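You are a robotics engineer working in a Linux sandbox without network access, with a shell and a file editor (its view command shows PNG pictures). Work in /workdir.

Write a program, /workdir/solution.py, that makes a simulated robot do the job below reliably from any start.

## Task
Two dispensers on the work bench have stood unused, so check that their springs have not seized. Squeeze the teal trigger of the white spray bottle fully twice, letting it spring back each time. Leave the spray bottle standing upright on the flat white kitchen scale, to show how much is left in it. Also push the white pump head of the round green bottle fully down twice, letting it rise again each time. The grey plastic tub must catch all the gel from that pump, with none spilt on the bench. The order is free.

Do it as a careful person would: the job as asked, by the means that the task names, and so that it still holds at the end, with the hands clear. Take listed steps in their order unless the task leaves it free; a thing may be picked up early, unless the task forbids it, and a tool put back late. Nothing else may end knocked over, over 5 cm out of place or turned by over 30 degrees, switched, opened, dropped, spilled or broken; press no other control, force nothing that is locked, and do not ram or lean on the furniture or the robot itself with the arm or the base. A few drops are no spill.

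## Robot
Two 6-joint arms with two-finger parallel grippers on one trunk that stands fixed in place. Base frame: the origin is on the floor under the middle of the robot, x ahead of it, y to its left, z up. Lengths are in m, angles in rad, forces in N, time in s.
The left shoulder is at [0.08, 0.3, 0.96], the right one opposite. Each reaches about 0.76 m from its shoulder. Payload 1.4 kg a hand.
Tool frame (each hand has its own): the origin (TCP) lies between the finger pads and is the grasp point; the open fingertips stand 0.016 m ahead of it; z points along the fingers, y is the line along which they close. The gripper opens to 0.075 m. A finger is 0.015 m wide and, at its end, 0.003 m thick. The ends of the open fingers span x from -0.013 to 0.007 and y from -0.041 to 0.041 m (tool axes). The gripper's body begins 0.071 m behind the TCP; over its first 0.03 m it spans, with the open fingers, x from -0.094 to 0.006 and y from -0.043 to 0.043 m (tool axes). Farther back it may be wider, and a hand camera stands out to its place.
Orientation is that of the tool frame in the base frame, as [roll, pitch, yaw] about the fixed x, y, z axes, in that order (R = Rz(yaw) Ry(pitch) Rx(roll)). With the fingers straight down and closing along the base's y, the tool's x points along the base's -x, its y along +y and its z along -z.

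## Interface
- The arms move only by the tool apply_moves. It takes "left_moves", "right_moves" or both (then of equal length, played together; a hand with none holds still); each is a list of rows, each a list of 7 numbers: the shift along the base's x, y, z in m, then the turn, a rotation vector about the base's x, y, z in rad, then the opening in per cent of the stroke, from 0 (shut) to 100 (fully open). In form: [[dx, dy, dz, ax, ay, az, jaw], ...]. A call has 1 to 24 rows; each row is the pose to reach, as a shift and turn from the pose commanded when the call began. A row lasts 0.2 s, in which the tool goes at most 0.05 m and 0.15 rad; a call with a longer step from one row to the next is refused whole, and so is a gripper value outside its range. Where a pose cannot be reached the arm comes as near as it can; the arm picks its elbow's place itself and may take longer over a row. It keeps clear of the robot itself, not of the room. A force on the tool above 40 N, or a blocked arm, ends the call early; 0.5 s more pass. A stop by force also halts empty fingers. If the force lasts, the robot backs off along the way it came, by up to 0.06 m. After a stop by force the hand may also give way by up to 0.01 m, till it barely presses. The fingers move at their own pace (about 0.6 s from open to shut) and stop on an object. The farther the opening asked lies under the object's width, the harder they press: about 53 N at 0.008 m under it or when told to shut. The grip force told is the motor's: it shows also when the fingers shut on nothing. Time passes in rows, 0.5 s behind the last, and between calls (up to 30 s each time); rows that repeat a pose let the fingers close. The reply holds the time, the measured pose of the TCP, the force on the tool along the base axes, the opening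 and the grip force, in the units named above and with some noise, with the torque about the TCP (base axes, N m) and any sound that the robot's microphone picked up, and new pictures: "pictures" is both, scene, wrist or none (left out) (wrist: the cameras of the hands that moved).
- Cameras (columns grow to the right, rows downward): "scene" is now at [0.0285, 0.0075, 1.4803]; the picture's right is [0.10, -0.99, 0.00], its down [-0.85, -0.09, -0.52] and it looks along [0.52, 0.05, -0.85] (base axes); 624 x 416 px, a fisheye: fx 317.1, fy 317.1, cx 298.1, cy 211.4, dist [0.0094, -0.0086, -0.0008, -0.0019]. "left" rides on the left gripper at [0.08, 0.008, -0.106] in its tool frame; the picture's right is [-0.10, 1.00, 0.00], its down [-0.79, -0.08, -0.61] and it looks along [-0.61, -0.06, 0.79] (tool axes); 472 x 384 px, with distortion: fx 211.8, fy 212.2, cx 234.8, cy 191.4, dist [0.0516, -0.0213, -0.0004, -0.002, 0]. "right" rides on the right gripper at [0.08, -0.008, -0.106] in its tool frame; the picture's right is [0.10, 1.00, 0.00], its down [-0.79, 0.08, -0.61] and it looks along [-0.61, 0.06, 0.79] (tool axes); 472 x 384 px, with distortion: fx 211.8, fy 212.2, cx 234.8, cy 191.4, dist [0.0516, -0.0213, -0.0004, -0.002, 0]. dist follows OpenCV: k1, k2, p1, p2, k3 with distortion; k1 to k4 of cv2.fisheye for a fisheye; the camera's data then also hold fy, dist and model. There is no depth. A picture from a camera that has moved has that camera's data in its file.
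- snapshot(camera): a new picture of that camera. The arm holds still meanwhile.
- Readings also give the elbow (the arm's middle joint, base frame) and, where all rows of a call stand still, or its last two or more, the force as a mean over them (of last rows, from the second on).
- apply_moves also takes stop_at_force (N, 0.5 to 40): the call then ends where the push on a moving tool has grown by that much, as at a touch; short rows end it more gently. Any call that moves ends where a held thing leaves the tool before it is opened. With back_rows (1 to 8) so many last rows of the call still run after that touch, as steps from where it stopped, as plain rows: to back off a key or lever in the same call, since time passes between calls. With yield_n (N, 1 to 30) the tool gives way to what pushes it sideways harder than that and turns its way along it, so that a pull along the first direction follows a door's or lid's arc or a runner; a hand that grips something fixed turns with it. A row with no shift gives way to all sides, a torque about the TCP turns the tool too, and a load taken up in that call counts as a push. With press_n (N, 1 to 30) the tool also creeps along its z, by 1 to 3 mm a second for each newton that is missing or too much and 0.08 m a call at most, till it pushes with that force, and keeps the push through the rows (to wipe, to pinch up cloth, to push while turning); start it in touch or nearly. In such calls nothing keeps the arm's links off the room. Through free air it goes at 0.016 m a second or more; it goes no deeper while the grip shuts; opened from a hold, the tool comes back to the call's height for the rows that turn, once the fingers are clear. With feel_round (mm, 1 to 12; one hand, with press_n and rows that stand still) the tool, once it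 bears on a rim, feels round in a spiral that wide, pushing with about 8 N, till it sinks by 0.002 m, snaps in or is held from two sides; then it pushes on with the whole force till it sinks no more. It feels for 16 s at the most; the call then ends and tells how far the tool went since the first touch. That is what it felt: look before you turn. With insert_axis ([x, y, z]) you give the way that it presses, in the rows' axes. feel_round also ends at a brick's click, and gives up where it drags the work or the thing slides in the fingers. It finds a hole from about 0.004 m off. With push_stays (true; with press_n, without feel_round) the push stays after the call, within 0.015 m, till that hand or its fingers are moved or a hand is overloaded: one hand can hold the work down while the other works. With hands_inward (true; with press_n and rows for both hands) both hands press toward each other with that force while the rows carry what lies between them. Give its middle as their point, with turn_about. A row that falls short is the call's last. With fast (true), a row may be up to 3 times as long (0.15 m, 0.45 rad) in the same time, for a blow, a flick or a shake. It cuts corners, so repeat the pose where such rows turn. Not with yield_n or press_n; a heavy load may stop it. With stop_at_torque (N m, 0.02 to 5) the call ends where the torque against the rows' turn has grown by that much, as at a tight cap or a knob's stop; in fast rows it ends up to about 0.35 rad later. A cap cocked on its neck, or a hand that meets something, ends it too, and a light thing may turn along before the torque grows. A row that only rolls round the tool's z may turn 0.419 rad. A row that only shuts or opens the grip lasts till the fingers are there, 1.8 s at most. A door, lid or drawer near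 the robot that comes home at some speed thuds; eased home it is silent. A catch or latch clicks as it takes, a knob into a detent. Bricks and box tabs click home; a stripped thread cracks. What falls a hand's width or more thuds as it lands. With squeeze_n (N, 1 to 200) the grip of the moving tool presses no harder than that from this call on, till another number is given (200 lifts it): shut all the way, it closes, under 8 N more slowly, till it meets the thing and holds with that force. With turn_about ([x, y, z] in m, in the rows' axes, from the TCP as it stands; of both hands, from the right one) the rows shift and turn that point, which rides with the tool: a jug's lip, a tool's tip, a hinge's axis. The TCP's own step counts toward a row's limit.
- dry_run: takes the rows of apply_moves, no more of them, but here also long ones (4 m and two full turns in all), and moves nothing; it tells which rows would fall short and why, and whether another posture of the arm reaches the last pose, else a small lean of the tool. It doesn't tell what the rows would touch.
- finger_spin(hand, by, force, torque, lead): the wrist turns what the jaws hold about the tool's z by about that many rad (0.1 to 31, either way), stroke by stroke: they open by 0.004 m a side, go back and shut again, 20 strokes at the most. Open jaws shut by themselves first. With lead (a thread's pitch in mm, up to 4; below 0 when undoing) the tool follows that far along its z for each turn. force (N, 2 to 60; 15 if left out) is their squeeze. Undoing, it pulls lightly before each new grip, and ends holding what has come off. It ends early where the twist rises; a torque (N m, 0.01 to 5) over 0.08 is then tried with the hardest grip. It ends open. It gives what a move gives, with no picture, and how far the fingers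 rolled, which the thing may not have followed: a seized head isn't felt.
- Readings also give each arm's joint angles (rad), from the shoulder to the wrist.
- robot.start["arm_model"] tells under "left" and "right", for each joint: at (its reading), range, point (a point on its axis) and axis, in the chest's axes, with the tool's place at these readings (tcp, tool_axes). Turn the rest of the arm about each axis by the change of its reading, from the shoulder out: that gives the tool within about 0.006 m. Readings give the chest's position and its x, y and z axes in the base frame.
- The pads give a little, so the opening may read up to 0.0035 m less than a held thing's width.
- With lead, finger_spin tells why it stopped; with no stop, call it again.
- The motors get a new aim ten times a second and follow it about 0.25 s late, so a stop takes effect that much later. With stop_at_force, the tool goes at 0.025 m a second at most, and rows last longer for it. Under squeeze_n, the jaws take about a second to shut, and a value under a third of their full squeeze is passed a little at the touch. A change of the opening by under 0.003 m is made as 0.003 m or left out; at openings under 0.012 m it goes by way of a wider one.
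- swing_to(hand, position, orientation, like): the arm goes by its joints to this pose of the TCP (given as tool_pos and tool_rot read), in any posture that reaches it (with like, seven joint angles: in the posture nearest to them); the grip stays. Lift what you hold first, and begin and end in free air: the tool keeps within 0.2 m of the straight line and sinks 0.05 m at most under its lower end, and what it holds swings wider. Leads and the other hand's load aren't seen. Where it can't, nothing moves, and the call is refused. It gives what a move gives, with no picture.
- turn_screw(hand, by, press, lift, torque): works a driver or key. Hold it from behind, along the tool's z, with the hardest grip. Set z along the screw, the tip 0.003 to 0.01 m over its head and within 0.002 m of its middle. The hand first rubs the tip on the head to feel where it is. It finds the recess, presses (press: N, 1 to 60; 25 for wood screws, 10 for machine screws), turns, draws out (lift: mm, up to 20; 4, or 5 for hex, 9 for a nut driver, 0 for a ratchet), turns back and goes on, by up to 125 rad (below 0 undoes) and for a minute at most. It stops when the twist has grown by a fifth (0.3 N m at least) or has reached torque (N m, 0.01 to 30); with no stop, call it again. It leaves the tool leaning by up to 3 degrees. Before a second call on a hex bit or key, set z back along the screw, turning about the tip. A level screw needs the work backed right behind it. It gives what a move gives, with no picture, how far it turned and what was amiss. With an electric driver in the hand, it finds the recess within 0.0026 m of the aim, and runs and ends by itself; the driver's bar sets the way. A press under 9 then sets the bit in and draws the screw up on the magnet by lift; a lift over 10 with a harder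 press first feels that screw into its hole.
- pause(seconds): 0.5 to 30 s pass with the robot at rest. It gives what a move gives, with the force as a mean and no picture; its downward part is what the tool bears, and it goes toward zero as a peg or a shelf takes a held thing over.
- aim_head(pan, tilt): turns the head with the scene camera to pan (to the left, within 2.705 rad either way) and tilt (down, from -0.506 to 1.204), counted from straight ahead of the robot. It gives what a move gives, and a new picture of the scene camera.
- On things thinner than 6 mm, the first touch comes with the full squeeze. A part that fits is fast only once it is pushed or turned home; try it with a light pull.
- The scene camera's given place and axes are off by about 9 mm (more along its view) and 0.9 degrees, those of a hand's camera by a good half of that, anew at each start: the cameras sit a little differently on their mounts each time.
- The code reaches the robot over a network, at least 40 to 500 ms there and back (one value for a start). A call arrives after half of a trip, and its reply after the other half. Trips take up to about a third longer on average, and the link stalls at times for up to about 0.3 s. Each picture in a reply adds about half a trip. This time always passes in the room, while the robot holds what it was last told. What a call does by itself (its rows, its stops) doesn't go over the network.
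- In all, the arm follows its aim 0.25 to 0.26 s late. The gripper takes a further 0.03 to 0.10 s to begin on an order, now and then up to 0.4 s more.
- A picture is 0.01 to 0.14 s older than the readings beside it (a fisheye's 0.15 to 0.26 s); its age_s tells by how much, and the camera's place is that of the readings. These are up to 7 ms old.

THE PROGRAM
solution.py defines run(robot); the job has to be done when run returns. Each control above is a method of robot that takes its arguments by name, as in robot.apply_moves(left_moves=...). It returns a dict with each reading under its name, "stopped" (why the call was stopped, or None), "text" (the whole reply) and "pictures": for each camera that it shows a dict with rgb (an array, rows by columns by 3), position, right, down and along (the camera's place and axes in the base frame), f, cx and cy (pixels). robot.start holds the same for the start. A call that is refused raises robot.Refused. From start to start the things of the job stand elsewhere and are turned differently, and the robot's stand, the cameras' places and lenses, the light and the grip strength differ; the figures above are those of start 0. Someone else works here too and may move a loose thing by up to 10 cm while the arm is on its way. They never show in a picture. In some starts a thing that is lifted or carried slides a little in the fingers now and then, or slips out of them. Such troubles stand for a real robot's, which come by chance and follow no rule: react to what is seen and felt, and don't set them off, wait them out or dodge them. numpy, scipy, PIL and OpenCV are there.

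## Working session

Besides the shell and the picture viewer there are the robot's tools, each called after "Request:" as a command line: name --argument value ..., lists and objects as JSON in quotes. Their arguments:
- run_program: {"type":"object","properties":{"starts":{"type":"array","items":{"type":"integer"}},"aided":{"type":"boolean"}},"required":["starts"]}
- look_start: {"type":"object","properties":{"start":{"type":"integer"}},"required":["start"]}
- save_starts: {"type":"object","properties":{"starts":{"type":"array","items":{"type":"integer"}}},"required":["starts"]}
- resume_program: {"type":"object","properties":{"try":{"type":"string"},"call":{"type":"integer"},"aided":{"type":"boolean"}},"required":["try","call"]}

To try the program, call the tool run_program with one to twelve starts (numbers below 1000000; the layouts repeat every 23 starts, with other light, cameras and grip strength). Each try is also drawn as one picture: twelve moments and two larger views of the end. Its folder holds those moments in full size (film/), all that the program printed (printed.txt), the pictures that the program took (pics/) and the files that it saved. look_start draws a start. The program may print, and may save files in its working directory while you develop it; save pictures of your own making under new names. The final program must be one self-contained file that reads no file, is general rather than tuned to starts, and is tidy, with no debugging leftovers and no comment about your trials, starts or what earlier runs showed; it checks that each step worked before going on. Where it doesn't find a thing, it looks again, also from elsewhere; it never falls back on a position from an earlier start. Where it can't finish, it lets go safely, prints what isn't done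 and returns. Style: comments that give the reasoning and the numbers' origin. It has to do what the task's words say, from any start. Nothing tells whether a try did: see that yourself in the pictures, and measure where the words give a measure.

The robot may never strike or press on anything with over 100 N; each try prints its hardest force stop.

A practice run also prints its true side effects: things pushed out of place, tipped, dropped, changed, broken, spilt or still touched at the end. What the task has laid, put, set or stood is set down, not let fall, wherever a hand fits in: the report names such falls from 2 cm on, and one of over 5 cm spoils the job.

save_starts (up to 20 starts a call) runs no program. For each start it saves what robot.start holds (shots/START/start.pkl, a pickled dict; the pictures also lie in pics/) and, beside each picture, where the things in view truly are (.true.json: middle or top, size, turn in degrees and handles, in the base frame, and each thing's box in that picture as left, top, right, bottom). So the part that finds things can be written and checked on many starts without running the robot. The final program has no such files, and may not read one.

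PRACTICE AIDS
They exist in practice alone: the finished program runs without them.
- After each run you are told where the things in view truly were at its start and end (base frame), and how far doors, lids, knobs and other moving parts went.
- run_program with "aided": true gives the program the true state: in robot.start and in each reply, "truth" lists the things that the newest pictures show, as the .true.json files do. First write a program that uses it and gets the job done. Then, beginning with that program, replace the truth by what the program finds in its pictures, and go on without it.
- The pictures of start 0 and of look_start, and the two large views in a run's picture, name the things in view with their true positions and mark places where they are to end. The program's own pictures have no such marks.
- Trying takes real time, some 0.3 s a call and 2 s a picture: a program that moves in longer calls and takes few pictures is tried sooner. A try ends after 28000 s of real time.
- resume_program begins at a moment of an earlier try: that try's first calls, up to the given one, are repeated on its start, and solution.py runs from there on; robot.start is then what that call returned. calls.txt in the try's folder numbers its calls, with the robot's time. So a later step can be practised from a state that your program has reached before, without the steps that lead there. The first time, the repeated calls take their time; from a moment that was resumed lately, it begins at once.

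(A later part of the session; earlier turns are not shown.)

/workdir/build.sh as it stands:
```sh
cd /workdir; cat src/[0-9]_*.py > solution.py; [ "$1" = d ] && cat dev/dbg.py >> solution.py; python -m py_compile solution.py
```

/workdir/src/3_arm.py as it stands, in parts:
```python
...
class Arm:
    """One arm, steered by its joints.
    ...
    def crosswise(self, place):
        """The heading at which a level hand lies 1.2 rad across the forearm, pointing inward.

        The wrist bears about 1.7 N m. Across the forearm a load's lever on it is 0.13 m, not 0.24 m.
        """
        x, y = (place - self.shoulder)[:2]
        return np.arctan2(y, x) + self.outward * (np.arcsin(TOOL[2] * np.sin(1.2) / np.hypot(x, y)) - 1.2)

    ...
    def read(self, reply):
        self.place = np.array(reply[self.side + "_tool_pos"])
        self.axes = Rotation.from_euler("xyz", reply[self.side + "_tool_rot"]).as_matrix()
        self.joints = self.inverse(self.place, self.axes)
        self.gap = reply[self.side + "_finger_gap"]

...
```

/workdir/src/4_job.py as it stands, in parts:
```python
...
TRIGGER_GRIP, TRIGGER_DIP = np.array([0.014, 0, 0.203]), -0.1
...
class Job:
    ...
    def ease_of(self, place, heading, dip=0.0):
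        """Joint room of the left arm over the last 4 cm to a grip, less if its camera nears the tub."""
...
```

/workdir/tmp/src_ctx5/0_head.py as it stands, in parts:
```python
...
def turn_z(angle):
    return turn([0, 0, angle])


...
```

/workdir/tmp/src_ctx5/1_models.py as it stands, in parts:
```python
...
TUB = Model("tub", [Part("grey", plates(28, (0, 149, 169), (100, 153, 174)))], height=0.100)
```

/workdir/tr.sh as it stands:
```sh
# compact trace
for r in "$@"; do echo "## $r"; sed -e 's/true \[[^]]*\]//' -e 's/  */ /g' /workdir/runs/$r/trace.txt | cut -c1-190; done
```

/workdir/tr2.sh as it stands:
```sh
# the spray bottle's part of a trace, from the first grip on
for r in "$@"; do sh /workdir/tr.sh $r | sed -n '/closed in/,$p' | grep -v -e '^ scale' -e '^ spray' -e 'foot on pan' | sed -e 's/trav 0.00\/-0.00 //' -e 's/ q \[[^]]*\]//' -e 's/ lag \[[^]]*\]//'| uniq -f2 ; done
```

Request:
run_program --starts '[13,14,15,16,17]'

```text
start 13: the program ran to its end; ended at 141 s after 122 calls; force stops 0; side effects: none; picture: runs/029_start13/film.png
truly, at the start (base frame, m): spray bottle trigger middle [0.446, 0.012, 1.085], turned to -0.0 degrees (shut 0.0, open 20.0); spray bottle middle [0.448, 0.049, 0.995], turned 88.0 degrees; kitchen scale pan top [0.498, 0.26, 0.878], turned -90.0 degrees; stain gel pump middle [0.542, -0.15, 1.038], slid to -0.0 (shut 0.0, open 0.013); drip tub middle [0.52, -0.2, 0.91], turned 90.0 degrees; kitchen scale middle [0.48, 0.26, 0.869], turned -90.0 degrees; stain gel pump bottle middle [0.52, -0.15, 0.934], turned 90.0 degrees; sponge middle [0.65, 0.32, 0.876]; soap end middle [0.68, 0.13, 0.867], turned 60.0 degrees; face cloth middle [0.48, 0.679, 0.863], its own corners [[0.571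, 0.572, 0.863], [0.588, 0.768, 0.863], [0.392, 0.783, 0.863], [0.372, 0.59, 0.864]], 100% lying open; button blank middle [0.795, -0.436, 0.868], turned 90.0 degrees; button blank middle [0.79, -0.47, 0.868], turned 90.0 degrees; knitted wool mat middle [0.828, -0.228, 0.863], its own corners [[0.919, -0.325, 0.863], [0.911, -0.128, 0.863], [0.742, -0.133, 0.863], [0.75, -0.33, 0.863]], 100% lying open; button blank dish middle [0.81, -0.44, 0.867], turned -90.0 degrees
truly, at the end (base frame, m): spray bottle trigger middle [0.51, 0.228, 1.103], turned to -0.0 degrees (shut 0.0, open 20.0); spray bottle middle [0.496, 0.261, 1.013], turned 114.0 degrees; kitchen scale pan top [0.498, 0.26, 0.878], turned -90.0 degrees; stain gel pump middle [0.542, -0.15, 1.038], slid to -0.0 (shut 0.0, open 0.013); kitchen scale middle [0.48, 0.26, 0.869], turned -90.0 degrees; stain gel pump bottle middle [0.52, -0.15, 0.934], turned 90.0 degrees; drip tub middle [0.52, -0.2, 0.91], turned 90.0 degrees; sponge middle [0.65, 0.32, 0.876]; docket pad middle [0.67, -0.42, 0.864], turned -90.0 degrees
truly, parts that move: spray bottle trigger turns from 0 (shut) to 20 (open) degrees: -0 at the start, -0 to 20 on the way, -0 at the end; stain gel pump slides from 0 (shut) to 13 (open) mm: -0 at the start, -0 to 13 on the way, -0 at the end; kitchen scale tare button slides from 0 (shut) to 2 (open) mm: -0 at the start, -0 to -0 on the way, -0 at the end; bobble remover switch turns from 0 (shut) to 50 (open) degrees: -0 at the start, -0 to -0 on the way, -0 at the end
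done

start 14: the program ran to its end; ended at 167 s after 105 calls; force stops 0; side effects: none; picture: runs/029_start14/film.png
truly, at the start (base frame, m): spray bottle trigger middle [0.505, 0.064, 1.085], turned to -0.0 degrees (shut 0.0, open 20.0); spray bottle middle [0.498, 0.1, 0.995], turned 101.0 degrees; kitchen scale pan top [0.498, 0.26, 0.878], turned -90.0 degrees; stain gel pump middle [0.542, -0.15, 1.038], slid to -0.0 (shut 0.0, open 0.013); drip tub middle [0.52, -0.2, 0.91], turned 90.0 degrees; kitchen scale middle [0.48, 0.26, 0.869], turned -90.0 degrees; stain gel pump bottle middle [0.52, -0.15, 0.934], turned 90.0 degrees; sponge middle [0.65, 0.32, 0.876]; rubber stamp middle [0.67, -0.56, 0.899], turned -90.0 degrees; face cloth middle [0.48, 0.679, 0.863], its own corners [[0.571, 0.572, 0.863], [0.588, 0.768, 0.863], [0.392, 0.783, 0.863], [0.372, 0.59, 0.864]], 100% lying open; knitted wool mat middle [0.828, -0.228, 0.863], its own corners [[0.919, -0.325, 0.863], [0.911, -0.128, 0.863], [0.742, -0.133, 0.863], [0.75, -0.33, 0.863]], 100% lying open; button blank dish middle [0.81, -0.44, 0.867], turned -90.0 degrees
truly, at the end (base frame, m): spray bottle trigger middle [0.511, 0.227, 1.103], turned to -0.0 degrees (shut 0.0, open 20.0); spray bottle middle [0.496, 0.261, 1.013], turned 115.0 degrees; kitchen scale pan top [0.498, 0.26, 0.878], turned -90.0 degrees; stain gel pump middle [0.542, -0.15, 1.038], slid to -0.0 (shut 0.0, open 0.013); kitchen scale middle [0.48, 0.26, 0.869], turned -90.0 degrees; stain gel pump bottle middle [0.52, -0.15, 0.934], turned 90.0 degrees; drip tub middle [0.52, -0.2, 0.91], turned 90.0 degrees; sponge middle [0.65, 0.32, 0.876]; docket pad middle [0.67, -0.42, 0.864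], turned -90.0 degrees
truly, parts that move: spray bottle trigger turns from 0 (shut) to 20 (open) degrees: -0 at the start, -0 to 20 on the way, -0 at the end; stain gel pump slides from 0 (shut) to 13 (open) mm: -0 at the start, -0 to 13 on the way, -0 at the end; kitchen scale tare button slides from 0 (shut) to 2 (open) mm: -0 at the start, -0 to -0 on the way, -0 at the end; bobble remover switch turns from 0 (shut) to 50 (open) degrees: -0 at the start, -0 to -0 on the way, -0 at the end
done

start 15: the program ran to its end; ended at 188 s after 140 calls; force stops 0; side effects: none; picture: runs/029_start15/film.png
truly, at the start (base frame, m): spray bottle trigger middle [0.407, 0.157, 1.085], turned to -0.0 degrees (shut 0.0, open 20.0); spray bottle middle [0.444, 0.156, 0.995], turned -2.0 degrees; stain gel pump middle [0.592, -0.1, 1.038], slid to -0.0 (shut 0.0, open 0.013); kitchen scale tare button middle [0.444, 0.255, 0.879], slid to -0.0 (shut 0.0, open 0.002); kitchen scale middle [0.53, 0.31, 0.869], turned -90.0 degrees; drip tub middle [0.57, -0.15, 0.91], turned 90.0 degrees; sponge middle [0.7, 0.37, 0.876]; stain gel pump bottle middle [0.57, -0.1, 0.934], turned 90.0 degrees; soap end middle [0.73, 0.18, 0.867], turned 60.0 degrees; soap end middle [0.76, 0.11, 0.863], turned 110.0 degrees; enamel bowl middle [0.82, 0.28, 0.888], turned 90.0 degrees; docket pad middle [0.72, -0.37, 0.864], turned -90.0 degrees; dosing cup middle [0.82, 0.45, 0.898], turned -90.0 degrees
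truly, at the end (base frame, m): spray bottle trigger middle [0.523, 0.338, 1.103], turned to -0.0 degrees (shut 0.0, open 20.0); spray bottle middle [0.55, 0.313, 1.013], turned -43.0 degrees; kitchen scale pan top [0.548, 0.31, 0.878], turned -90.0 degrees; stain gel pump middle [0.592, -0.1, 1.038], slid to -0.0 (shut 0.0, open 0.013); kitchen scale middle [0.53, 0.31, 0.869], turned -90.0 degrees; drip tub middle [0.57, -0.15, 0.91], turned 90.0 degrees; stain gel pump bottle middle [0.57, -0.1, 0.934], turned 90.0 degrees; sponge middle [0.7, 0.37, 0.876]
truly, parts that move: spray bottle trigger turns from 0 (shut) to 20 (open) degrees: -0 at the start, -0 to 20 on the way, -0 at the end; stain gel pump slides from 0 (shut) to 13 (open) mm: -0 at the start, -0 to 12.9 on the way, -0 at the end; kitchen scale tare button slides from 0 (shut) to 2 (open) mm: -0 at the start, -0 to -0 on the way, -0 at the end; bobble remover switch turns from 0 (shut) to 50 (open) degrees: -0 at the start, -0 to -0 on the way, -0 at the end
setback: the right arm was stopped: stopped in row 3 (right hand): the arm was blocked (hand on something outside); the commanded pose is now the measured one
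setback: the right arm was stopped: stopped in row 3 (right hand): the arm was blocked (hand on something outside); the commanded pose is now the measured one
done

start 16: the program ran to its end; ended at 166 s after 133 calls; force stops 0; side effects: none; picture: runs/029_start16/film.png
truly, at the start (base frame, m): spray bottle trigger middle [0.518, 0.175, 1.085], turned to -0.0 degrees (shut 0.0, open 20.0); spray bottle middle [0.534, 0.142, 0.995], turned -64.0 degrees; kitchen scale pan top [0.498, 0.31, 0.878], turned -90.0 degrees; stain gel pump middle [0.542, -0.1, 1.038], slid to -0.0 (shut 0.0, open 0.013); kitchen scale tare button middle [0.394, 0.255, 0.879], slid to -0.0 (shut 0.0, open 0.002); drip tub middle [0.52, -0.15, 0.91], turned 90.0 degrees; kitchen scale middle [0.48, 0.31, 0.869], turned -90.0 degrees; stain gel pump bottle middle [0.52, -0.1, 0.934], turned 90.0 degrees; sponge middle [0.65, 0.37, 0.876]; rubber stamp middle [0.67, -0.51, 0.899], turned -90.0 degrees; knitted wool mat middle [0.828, -0.178, 0.863], its own corners [[0.919, -0.275, 0.863], [0.911, -0.078, 0.863], [0.742, -0.083, 0.863], [0.75, -0.28, 0.863]], 100% lying open; soap end middle [0.71, 0.11, 0.863], turned 110.0 degrees
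truly, at the end (base frame, m): spray bottle trigger middle [0.463, 0.344, 1.103], turned to -0.0 degrees (shut 0.0, open 20.0); spray bottle middle [0.488, 0.318, 1.013], turned -46.0 degrees; kitchen scale pan top [0.498, 0.31, 0.878], turned -90.0 degrees; stain gel pump middle [0.542, -0.1, 1.038], slid to -0.0 (shut 0.0, open 0.013); kitchen scale middle [0.48, 0.31, 0.869], turned -90.0 degrees; drip tub middle [0.52, -0.15, 0.91], turned 90.0 degrees; stain gel pump bottle middle [0.52, -0.1, 0.934], turned 90.0 degrees; sponge middle [0.65, 0.37, 0.876]; docket pad middle [0.67, -0.37, 0.864], turned -90.0 degrees; rubber stamp middle [0.67, -0.51, 0.899], turned -90.0 degrees; soap end middle [0.68, 0.18, 0.867], turned 60.0 degrees
truly, parts that move: spray bottle trigger turns from 0 (shut) to 20 (open) degrees: -0 at the start, -0 to 20 on the way, -0 at the end; stain gel pump slides from 0 (shut) to 13 (open) mm: -0 at the start, -0 to 13 on the way, -0 at the end; kitchen scale tare button slides from 0 (shut) to 2 (open) mm: -0 at the start, -0 to -0 on the way, -0 at the end; bobble remover switch turns from 0 (shut) to 50 (open) degrees: -0 at the start, -0 to -0 on the way, -0 at the end
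done

start 17: the program ran to its end; ended at 172 s after 135 calls; force stops 1, the hardest at 40 N; side effects: none; picture: runs/029_start17/film.png
truly, at the start (base frame, m): spray bottle trigger middle [0.385, 0.101, 1.085], turned to -0.0 degrees (shut 0.0, open 20.0); spray bottle middle [0.418, 0.118, 0.995], turned 28.0 degrees; kitchen scale pan top [0.498, 0.31, 0.878], turned -90.0 degrees; stain gel pump middle [0.542, -0.1, 1.038], slid to -0.0 (shut 0.0, open 0.013); kitchen scale tare button middle [0.394, 0.255, 0.879], slid to -0.0 (shut 0.0, open 0.002); drip tub middle [0.52, -0.15, 0.91], turned 90.0 degrees; kitchen scale middle [0.48, 0.31, 0.869], turned -90.0 degrees; stain gel pump bottle middle [0.52, -0.1, 0.934], turned 90.0 degrees; sponge middle [0.65, 0.37, 0.876]; knitted wool mat middle [0.828, -0.178, 0.863], its own corners [[0.919, -0.275, 0.863], [0.911, -0.078, 0.863], [0.742, -0.083, 0.863], [0.75, -0.28, 0.863]], 100% lying open; soap end middle [0.71, 0.11, 0.863], turned 110.0 degrees; bobble remover middle [0.79, -0.02, 0.914], turned -90.0 degrees
truly, at the end (base frame, m): spray bottle trigger middle [0.481, 0.284, 1.103], turned to -0.0 degrees (shut 0.0, open 20.0); spray bottle middle [0.504, 0.313, 1.013], turned 51.0 degrees; stain gel pump middle [0.542, -0.1, 1.038], slid to -0.0 (shut 0.0, open 0.013); kitchen scale middle [0.48, 0.31, 0.869], turned -90.0 degrees; drip tub middle [0.52, -0.15, 0.91], turned 90.0 degrees; stain gel pump bottle middle [0.52, -0.1, 0.934], turned 90.0 degrees; sponge middle [0.65, 0.37, 0.876]; docket pad middle [0.67, -0.37, 0.864], turned -90.0 degrees; rubber stamp middle [0.67, -0.51, 0.899], turned -90.0 degrees; soap end middle [0.68, 0.18, 0.867],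 turned 60.0 degrees
truly, parts that move: spray bottle trigger turns from 0 (shut) to 20 (open) degrees: -0 at the start, -0 to 20 on the way, -0 at the end; stain gel pump slides from 0 (shut) to 13 (open) mm: -0 at the start, -0 to 13 on the way, -0 at the end; kitchen scale tare button slides from 0 (shut) to 2 (open) mm: -0 at the start, -0 to -0 on the way, -0 at the end; bobble remover switch turns from 0 (shut) to 50 (open) degrees: -0 at the start, -0 to -0 on the way, -0 at the end
setback: the right arm was stopped: stopped in row 2 (right hand): the force on the tool passed its limit at 40 N (the readings are from after the stop); the commanded pose is now the measured one
done
```

```bash
cd /workdir && cp solution.py tmp/sol_029.py && sh build.sh d && ls runs/029_start15 runs/029_start15/pics | head -60 | tr '\n' ' '
```

```text
runs/029_start15: calls.txt film film.png pics printed.txt solution.py  runs/029_start15/pics: 000_left.json 000_left.png 000_right.json 000_right.png 000_scene.json 000_scene.png 003_left.json 003_left.png 009_right.json 009_right.png 013_scene.json 013_scene.png 014_scene.json 014_scene.png 018_right.json 018_right.png 020_right.json 020_right.png 021_scene.json 021_scene.png 023_right.json 023_right.png 025_right.json 025_right.png 028_right.json 028_right.png 030_right.json 030_right.png 032_right.json 032_right.png 035_right.json 035_right.png 042_scene.json 042_scene.png 043_scene.json 043_scene.png 047_right.json 047_right.png 049_right.json 049_right.png 050_scene.json 050_scene.png 052_right.json 052_right.png 054_right.json 054_right.png 057_right.json 057_right.png 059_right.json 059_right.png 061_right.json 
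```

Request:
run_program --starts '[15,17]' --aided true

```text
start 15: the program ran to its end; ended at 193 s after 147 calls; force stops 0; side effects: none; picture: runs/030_start15/film.png
truly, at the start (base frame, m): spray bottle trigger middle [0.407, 0.157, 1.085], turned to -0.0 degrees (shut 0.0, open 20.0); spray bottle middle [0.444, 0.156, 0.995], turned -2.0 degrees; stain gel pump middle [0.592, -0.1, 1.038], slid to -0.0 (shut 0.0, open 0.013); kitchen scale tare button middle [0.444, 0.255, 0.879], slid to -0.0 (shut 0.0, open 0.002); kitchen scale middle [0.53, 0.31, 0.869], turned -90.0 degrees; drip tub middle [0.57, -0.15, 0.91], turned 90.0 degrees; sponge middle [0.7, 0.37, 0.876]; stain gel pump bottle middle [0.57, -0.1, 0.934], turned 90.0 degrees; soap end middle [0.73, 0.18, 0.867], turned 60.0 degrees; soap end middle [0.76, 0.11, 0.863], turned 110.0 degrees; enamel bowl middle [0.82, 0.28, 0.888], turned 90.0 degrees; docket pad middle [0.72, -0.37, 0.864], turned -90.0 degrees; dosing cup middle [0.82, 0.45, 0.898], turned -90.0 degrees
truly, at the end (base frame, m): spray bottle trigger middle [0.515, 0.343, 1.103], turned to -0.0 degrees (shut 0.0, open 20.0); spray bottle middle [0.54, 0.316, 1.013], turned -48.0 degrees; kitchen scale pan top [0.548, 0.31, 0.878], turned -90.0 degrees; stain gel pump middle [0.592, -0.1, 1.038], slid to -0.0 (shut 0.0, open 0.013); kitchen scale middle [0.53, 0.31, 0.869], turned -90.0 degrees; drip tub middle [0.57, -0.15, 0.91], turned 90.0 degrees; stain gel pump bottle middle [0.571, -0.1, 0.934], turned 90.0 degrees; sponge middle [0.7, 0.37, 0.876]
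truly, parts that move: spray bottle trigger turns from 0 (shut) to 20 (open) degrees: -0 at the start, -0 to 20 on the way, -0 at the end; stain gel pump slides from 0 (shut) to 13 (open) mm: -0 at the start, -0 to 12.8 on the way, -0 at the end; kitchen scale tare button slides from 0 (shut) to 2 (open) mm: -0 at the start, -0 to -0 on the way, -0 at the end; bobble remover switch turns from 0 (shut) to 50 (open) degrees: -0 at the start, -0 to -0 on the way, -0 at the end
setback: the right arm was stopped: stopped in row 3 (right hand): the arm was blocked (hand on something outside); the commanded pose is now the measured one
setback: the right arm was stopped: stopped in row 3 (right hand): the arm was blocked (hand on something outside); the commanded pose is now the measured one
done

start 17: the program ran to its end; ended at 569 s after 420 calls; force stops 0; side effects: none; picture: runs/030_start17/film.png
truly, at the start (base frame, m): spray bottle trigger middle [0.385, 0.101, 1.085], turned to -0.0 degrees (shut 0.0, open 20.0); spray bottle middle [0.418, 0.118, 0.995], turned 28.0 degrees; kitchen scale pan top [0.498, 0.31, 0.878], turned -90.0 degrees; stain gel pump middle [0.542, -0.1, 1.038], slid to -0.0 (shut 0.0, open 0.013); kitchen scale tare button middle [0.394, 0.255, 0.879], slid to -0.0 (shut 0.0, open 0.002); drip tub middle [0.52, -0.15, 0.91], turned 90.0 degrees; kitchen scale middle [0.48, 0.31, 0.869], turned -90.0 degrees; stain gel pump bottle middle [0.52, -0.1, 0.934], turned 90.0 degrees; sponge middle [0.65, 0.37, 0.876]; knitted wool mat middle [0.828, -0.178, 0.863], its own corners [[0.919, -0.275, 0.863], [0.911, -0.078, 0.863], [0.742, -0.083, 0.863], [0.75, -0.28, 0.863]], 100% lying open; soap end middle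 [0.71, 0.11, 0.863], turned 110.0 degrees; bobble remover middle [0.79, -0.02, 0.914], turned -90.0 degrees
truly, at the end (base frame, m): spray bottle trigger middle [0.472, 0.288, 1.103], turned to -0.0 degrees (shut 0.0, open 20.0); spray bottle middle [0.501, 0.31, 1.013], turned 37.0 degrees; stain gel pump middle [0.542, -0.1, 1.038], slid to -0.0 (shut 0.0, open 0.013); kitchen scale middle [0.48, 0.31, 0.869], turned -90.0 degrees; drip tub middle [0.52, -0.15, 0.91], turned 90.0 degrees; stain gel pump bottle middle [0.52, -0.1, 0.934], turned 90.0 degrees; sponge middle [0.65, 0.37, 0.876]; docket pad middle [0.67, -0.37, 0.864], turned -90.0 degrees; rubber stamp middle [0.67, -0.51, 0.899], turned -90.0 degrees; soap end middle [0.68, 0.18, 0.867], turned 60.0 degrees
truly, parts that move: spray bottle trigger turns from 0 (shut) to 20 (open) degrees: -0 at the start, -0 to -0 on the way, -0 at the end; stain gel pump slides from 0 (shut) to 13 (open) mm: -0 at the start, -0 to 13 on the way, -0 at the end; kitchen scale tare button slides from 0 (shut) to 2 (open) mm: -0 at the start, -0 to -0 on the way, -0 at the end; bobble remover switch turns from 0 (shut) to 50 (open) degrees: -0 at the start, -0 to -0 on the way, -0 at the end
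setback: the spray bottle slides in the fingers
not done: the trigger was squeezed 0 of 2 times; the spray bottle was not seen on the scale
```

View /workdir/runs/029_start15/film.png

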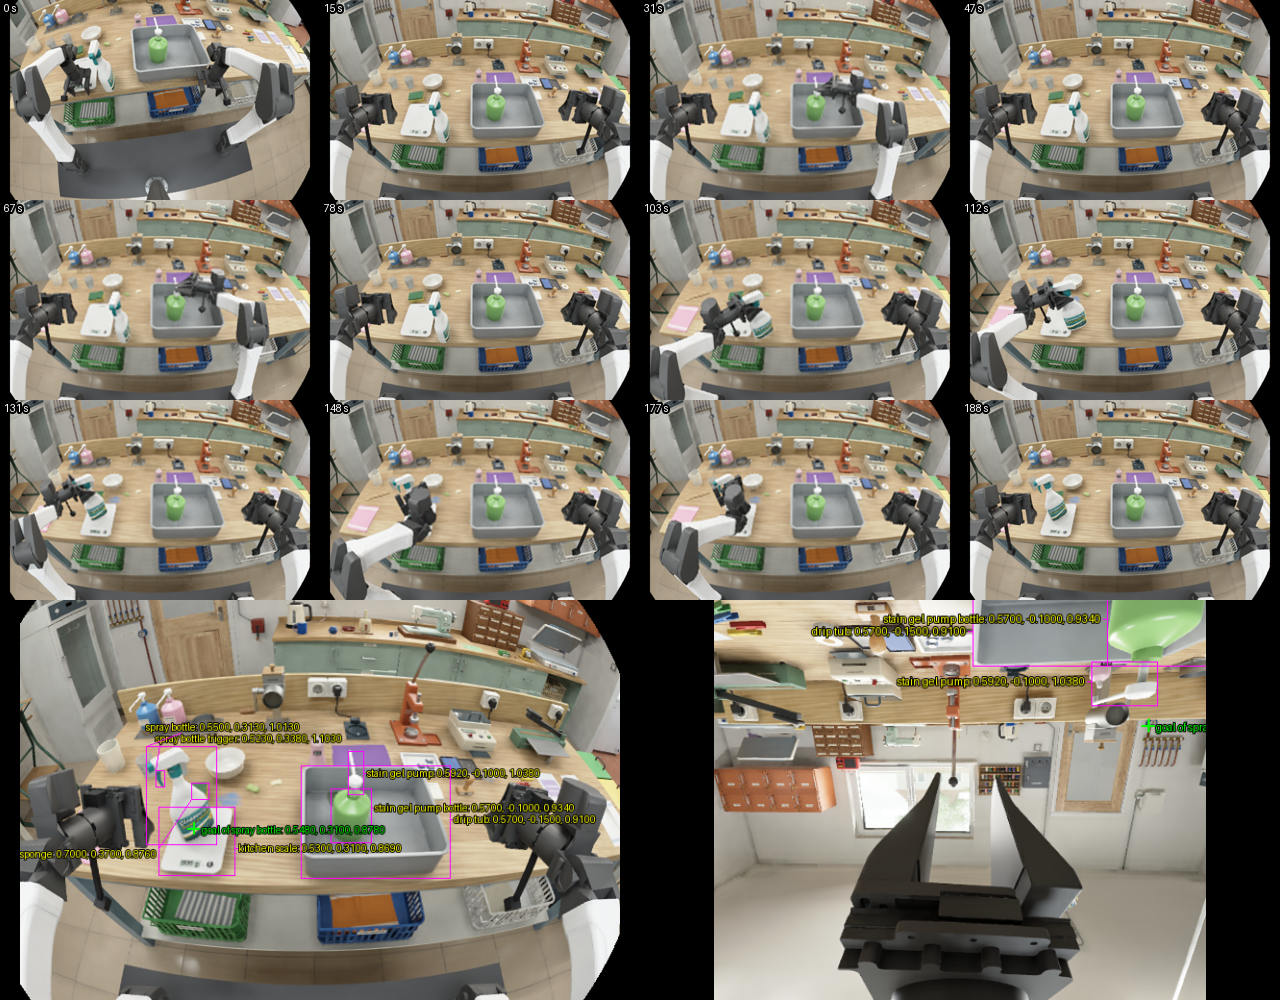

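```bash
cd /workdir && python sum.py 030 | cut -c1-1200; sh tr2.sh 030_start17 | grep -v "sight" | head -90
```

```text
030_start15 calls 147 low {'pump': 0.87, 'spray': 0.66} | done
  pump 0.78/0.80@114 0.86/0.89@130 0.91/0.95@133 0.91/0.95@136 0.92/0.98@138 | 0.76/0.78@114 0.88/0.90@130 0.88/0.93@134 0.90/0.95@137 0.92/0.98@139
   
   !! 37 43.4 forget right
 
   !! 37 43.4 SETBACK in pump the right arm was stopped: stopped in row 3 (right hand): the arm was blocked (hand on something outside); the commanded pose is now the measured one []
 
   !! 41 50.6 forget right
 
   !! 63 74.9 forget right
 
   !! 63 74.9 SETBACK in pump the right arm was stopped: stopped in row 3 (right hand): the arm was blocked (hand on something outside); the commanded pose is now the measured one []
 
   !! 67 82.3 forget right
 in(180,-2) gap31.9 
   !! scale MISSING
 L8.1 s3.3 L7.5 s0.6 L7.8 s0.7 L7.8 s-0.8 L7.5 s-0.1 DOWN[ 5 4 19 ] [ 3 2 -0 ] in(-90,38) gap51.0 click gap50.8 click [-4 5 -0 ]
030_start17 calls 417 low {'pump': 0.82, 'spray': 0.64} | not done: the trigger was squeezed 0 of 2 times; the spray bottle was not seen on the scale
  pump 0.81/0.85@111 0.97/0.97@127 0.92/1.00@131 | 0.82/0.87@110 0.97/0.98@127 0.98/1.00@132 1.01/1.00@135 0.98/1.00@139 |
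   [ -94 -196 0 ] in(90,-62) gap31.0 
   !! scale MISSING
 L8.9 s26.3 DOWN[ -68 -181 -18 ] 
   !! 87 111.7 SETBACK in weigh the spray bottle slides in the fingers []
 in(99,-67) gap30.7 
   !! scale MISSING
 L8.6 s3.5 L8.3 s-0.8 L8.3 s-0.3 L8.1 s0.0 L8.4 s-0.1 DOWN[ 3 0 14 ] [ 0 -1 0 ] in(99,-44) gap30.4 DOWN[ 1 -1 0 ] [ 1 -1 0 ] in(99,-44) gap30.4 DOWN[ 1 -0 0 ] [ 1 -1 0 ] in(99,-44) gap30.4 DOWN[2 0 0 ] [ 2 -0 0 ] in(99,-44) gap30.7 DOWN[ 2 -0 0 ] [ 2 -0 0 ] in(99,-45) gap31.0 DOWN[3 1 0 ] [3 1 0 ] in(99,-44) gap30.4 DOWN[2 1 0 ] [2 1 0 ] in(99,-44) gap30.0 DOWN[3 1 0 ] [2 1 0 ] in(99,-45) gap30.4 DOWN[4 2 0 ] [3 1 0 ] in(99,-45) gap30.4 DOWN[4 1 0 ] [3 1 0 ] in(99,-44) gap30.4 DOWN[3 1 0 ]
 77 95.0 closed in: angle 90 heading -62 joints [-0.07 -0.11 2.47 -0.82 -1.07 -0.03]
 78 97.6 jaw 0 gap 31.0 
 79 98.7 carried [0. 0. 0.] load 0.0 z 1.050 gap 31.0
 80 98.7 scene [ 0.87 0. -0.51] 
 80 98.7 ranged h 0 yaw -158 tilt 0 | off [-1 1 1 9 -1 8] on pan [ -78. -190. -18.] 0.0
 83 103.7 carried [0. 0. 0.034] load 8.9 z 1.080 gap 32.7
 84 103.7 scene [ 0.74 -0.73 0.97] 
 84 103.7 sunk 26.3
 84 103.7 ranged h -0 yaw -165 tilt 3 | off [ 1 -1 0 14 44 -21] on pan [ -68. -181. -18.] 0.0
 86 109.0 set down: drop 0.000 z 1.076
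 87 111.7 jaw 66 gap 49.8 
 87 111.7 SETBACK in weigh the spray bottle slides in the fingers []
 91 119.2 scene [0.93 1. ] 
 91 119.2 ranged h 18 yaw -165 tilt 0 | off [-19 -5 22 -9 -3 0] on pan [ -91. -189. -0.] 0.0
105 137.7 closed in: angle 99 heading -67 joints [-0.05 -0.1 2.43 -0.76 -1.14 -0.01]
106 140.6 jaw 0 gap 30.7 
107 141.4 carried [0. 0. 0.] load 0.0 z 1.051 gap 30.7
108 141.4 scene [ 0.9 0. -0.66] 
108 141.4 ranged h 0 yaw -167 tilt 0 | off [ -3 0 4 -12 -7 5] on pan [ -76. -184. -18.] 0.0
111 145.8 carried [0. 0. 0.032] load 8.6 z 1.083 gap 30.7
112 145.8 scene [0.87 0.98] 
112 145.8 sunk 3.5
112 145.8 ranged h 29 yaw -168 tilt 0 | off [-3 0 4 -6 -9 5] on pan [ -76. -185. 11.] 0.0
113 147.7 carried [0.02 0.046 0.002] load 8.3 z 1.088 gap 30.7
114 147.7 scene [0.82 0.98] 
114 147.7 sunk -0.8
114 147.7 ranged h 33 yaw -161 tilt 1 | off [ -3 2 2 -12 -15 -6] on pan [ -54. -140. 15.] 0.0
115 149.5 carried [ 0.02 0.046 -0.002] load 8.3 z 1.086 gap 30.7
116 149.5 scene [0.87 0.96] 
116 149.5 sunk -0.3
116 149.5 ranged h 32 yaw -154 tilt 1 | off [ -2 4 1 2 -23 -5] on pan [-33. -94. 14.] None
117 151.4 carried [0.02 0.046 0.001] load 8.1 z 1.088 gap 30.7
118 151.4 scene [ 0.75 -0.56 1. ] 
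118 151.4 sunk 0.0
118 151.4 ranged h 34 yaw -148 tilt 0 | off [ -3 2 2 15 -11 3] on pan [-15. -46. 16.] 0.018
119 154.9 carried [ 0.02 0.046 -0. ] load 8.4 z 1.086 gap 30.7
120 154.9 scene [ 0.8 -0.7 1. ] 
120 154.9 sunk -0.1
120 154.9 ranged h 32 yaw -143 tilt 1 | off [ -3 3 1 10 -10 7] on pan [ 3. 0. 14.] 0.018
122 160.3 set down: drop 0.014 z 1.069
123 162.9 jaw 66 gap 49.5 
123 162.9 == weigh returned
128 171.7 scene [0.89 1. ] 
128 171.7 ranged h 18 yaw -143 tilt 0 | off [-5 1 2 1 -6 3] on pan [ 0. -1. 0.] 0.018
142 189.9 closed in: angle 99 heading -44 joints [ 0.41 0.06 2.2 -0.71 -1.21 -0.02]
143 192.6 jaw 0 gap 30.4 
144 193.4 carried [0. 0. 0.] load 0.0 z 1.069 gap 30.4
145 193.4 scene [ 0.79 -0.82 1. ] 
145 193.4 ranged h 18 yaw -143 tilt 0 | off [-4 1 2 0 -3 3] on pan [ 1. -1. 0.] 0.018
147 197.8 set down: drop 0.000 z 1.069
148 200.1 jaw 66 gap 49.5 
148 200.1 == weigh returned
153 208.6 scene [0.87 1. ] 
153 208.6 ranged h 18 yaw -143 tilt 0 | off [-5 0 3 -1 -4 1] on pan [ 1. -1. 0.] 0.018
177 234.3 closed in: angle 99 heading -44 joints [ 0.41 0.05 2.21 -0.68 -1.19 0.01]
178 236.9 jaw 0 gap 30.4 
179 237.8 carried [0. 0. 0.] load 0.0 z 1.068 gap 30.4
180 237.8 scene [0.81 1. ] 
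180 237.8 ranged h 18 yaw -143 tilt 0 | off [-5 1 2 -3 -3 2] on pan [ 1. -0. 0.] 0.018
182 240.2 set down: drop 0.000 z 1.068
183 242.5 jaw 66 gap 49.5 
183 242.5 == weigh returned
188 251.1 scene [0.86 1. ] 
188 251.1 ranged h 18 yaw -143 tilt 0 | off [-5 0 3 0 -4 1] on pan [ 1. -1. 0.] 0.018
207 272.9 closed in: angle 99 heading -44 joints [ 0.41 0.07 2.19 -0.69 -1.21 -0.01]
208 275.6 jaw 0 gap 30.4 
209 276.5 carried [0. 0. 0.] load 0.0 z 1.068 gap 30.4
210 276.5 scene [ 0.76 -0.82 1. ] 
210 276.5 ranged h 18 yaw -143 tilt 0 | off [-4 1 2 1 -2 0] on pan [2. 0. 0.] 0.018
212 280.5 set down: drop 0.000 z 1.068
213 282.6 jaw 66 gap 49.2 
213 282.6 == weigh returned
218 291.1 scene [0.88 1. ] 
218 291.1 ranged h 18 yaw -143 tilt 0 | off [-5 1 3 1 -3 -1] on pan [ 2. -0. 0.] 0.018
234 310.4 closed in: angle 99 heading -44 joints [ 0.41 0.06 2.21 -0.7 -1.2 -0.01]
235 313.2 jaw 0 gap 30.7 
236 314.1 carried [0. 0. 0.] load 0.0 z 1.068 gap 30.7
237 314.1 scene [ 0.76 -0.84 1. ] 
237 314.1 ranged h 18 yaw -144 tilt 0 | off [-4 1 2 15 -3 5] on pan [ 2. -0. 0.] 0.018
239 318.0 set down: drop 0.000 z 1.068
240 320.5 jaw 66 gap 49.8 
240 320.5 == weigh returned
245 329.1 scene [0.88 1. ] 
245 329.1 ranged h 18 yaw -144 tilt 0 | off [-5 1 2 15 -4 1] on pan [ 2. -0. 0.] 0.018
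267 353.1 closed in: angle 99 heading -45 joints [ 0.41 0.06 2.2 -0.67 -1.2 0.01]
268 355.7 jaw 0 gap 31.0 
269 356.6 carried [0. 0. 0.] load 0.0 z 1.067 gap 31.0
270 356.6 scene [ 0.79 -0.86 1. ] 
270 356.6 ranged h 18 yaw -143 tilt 0 | off [-5 1 2 -3 -2 1] on pan [3. 1. 0.] 0.018
272 360.6 set down: drop 0.000 z 1.067
```

```bash
cd /workdir/dev && cat > t_ease.py <<'E'
from lib import *
exec(open('/workdir/src/3_arm.py').read());exec(open('/workdir/src/4_job.py').read())
j=Job.__new__(Job);a=j.left=Arm.__new__(Arm);a.side='left';a.outward=1;a.shoulder=np.array([.06,.3,.96])
for x in(.45,.498,.548,.598,.65):
  for y in(.16,.21,.26,.31,.36):
    j.seen={TUB:np.array([x+.022,y-.46,.96,0,0,0,0])}
    H=np.arange(-100,100);out=[]
    for th in(-.02,.05,.15):
        e=np.array([min(j.ease_of(np.array([x,y,1.081])+.014*turn_z(np.radians(h)+s)[:,0],np.radians(h),TRIGGER_DIP) for s in(-np.pi/2,np.pi/2)) for h in H])>th
        out.append(H[np.flatnonzero(np.diff(np.r_[0,e,0].astype(int))).clip(0,199)])
    print(x,y,'cross %.0f'%np.degrees(a.crosswise(np.array([x,y,1.07]))),*out)
E
python t_ease.py; sh ../tr.sh 030_start15 | sed -n 12,24p
```

```text
0.45 0.16 cross -67 [-71  33] [-70  32] [-68  30]
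0.45 0.21 cross -59 [-63  38] [-62  37] [-60  35]
0.45 0.26 cross -51 [-55  44] [-54  43] [-52  42]
0.45 0.31 cross -44 [-48  51] [-47  50] [-45  49]
0.45 0.36 cross -37 [-41  59] [-40  58] [-38  57]
0.498 0.16 cross -67 [-73  39] [-72  38] [-71  36]
0.498 0.21 cross -60 [-66  44] [-65  43] [-64  41]
0.498 0.26 cross -53 [-59  50] [-58  49] [-56  47]
0.498 0.31 cross -47 [-52  56] [-51  55] [-50  53]
0.498 0.36 cross -40 [-46  63] [-45  62] [-44  60]
0.548 0.16 cross -67 [-75  44] [-75  44] [-72  41]
0.548 0.21 cross -61 [-69  49] [-68  48] [-66  46]
0.548 0.26 cross -55 [-63  54] [-62  53] [-60  52]
0.548 0.31 cross -49 [-57  60] [-56  59] [-54  57]
0.548 0.36 cross -43 [-51  66] [-50  65] [-48  63]
0.598 0.16 cross -67 [-78  49] [-77  49] [-73  45]
0.598 0.21 cross -62 [-72  54] [-71  53] [-68  50]
0.598 0.26 cross -56 [-66  59] [-65  58] [-62  54]
0.598 0.31 cross -51 [-61  64] [-60  63] [-57  60]
0.598 0.36 cross -46 [-56  69] [-55  69] [-51  65]
0.65 0.16 cross -67 [-78  53] [-78  52] [-74  48]
0.65 0.21 cross -62 [-74  58] [-74  58] [-69  52]
0.65 0.26 cross -57 [-70  63] [-69  62] [-64  57]
0.65 0.31 cross -53 [-65  68] [-64  67] [-59  62]
0.65 0.36 cross -48 [-60  73] [-59  72] [-54  67]
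 23 28.5 sight pump [0.91 0.9 ] yaw 0 tilt 0 | off [ 10 3 -9 0 -19 -22] trav 0.01/-0.00 tcp [ -3.2 1.3 211.9] gap 0.0 lag 0.006
 24 28.5 scene [0.87 0.9 ] 
 pump yaw 0 tilt 0 | off [ -5 -12 -4 8 -9 3] trav 0.00/-0.00 
 tub yaw 0 tilt 0 | off [ -7 -10 2 -3 -3 1] trav 0.00/0.00
 24 28.5 over tub 0.037
 26 31.6 sight pump [0.92 0.94] yaw 0 tilt 0 | off [ 10 2 -12 3 -18 -21] trav 0.42/0.43 tcp [ -3.1 1.6 185.2] gap 0.0 lag 0.069
 28 33.7 sight pump [0.86 0.87] yaw 0 tilt 0 | off [ 9 2 -14 5 -18 -16] trav 0.78/0.80 tcp [ -2.6 1.9 180.3] gap 0.0 lag 0.114
 30 35.4 sight pump [0.9 0.93] yaw 0 tilt 0 | off [ 8 2 -16 4 -14 -12] trav 0.86/0.89 tcp [ -2.3 2.3 179.1] gap 0.0 lag 0.130
 32 37.3 sight pump [0.88 0.9 ] yaw 0 tilt 0 | off [ 9 2 -17 6 -13 -12] trav 0.91/0.95 tcp [ -2.4 2.6 183.6] gap 7.8 lag 0.133
 34 39.2 sight pump [0.84 0.89] yaw 0 tilt 0 | off [ 8 2 -18 3 -15 -13] trav 0.91/0.95 tcp [ -2.3 2.5 187.4] gap 15.4 lag 0.136
 36 41.2 sight pump [0.83 0.9 ] yaw 0 tilt 0 | off [ 9 2 -21 3 -12 -12] trav 0.92/0.98 tcp [ -2.2 3.2 191.8] gap 25.1 lag 0.138
 37 43.4 forget right
 37 43.4 SETBACK in pump the right arm was stopped: stopped in row 3 (right hand): the arm was blocked (hand on something outside); the commanded pose is now the measured one []
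```

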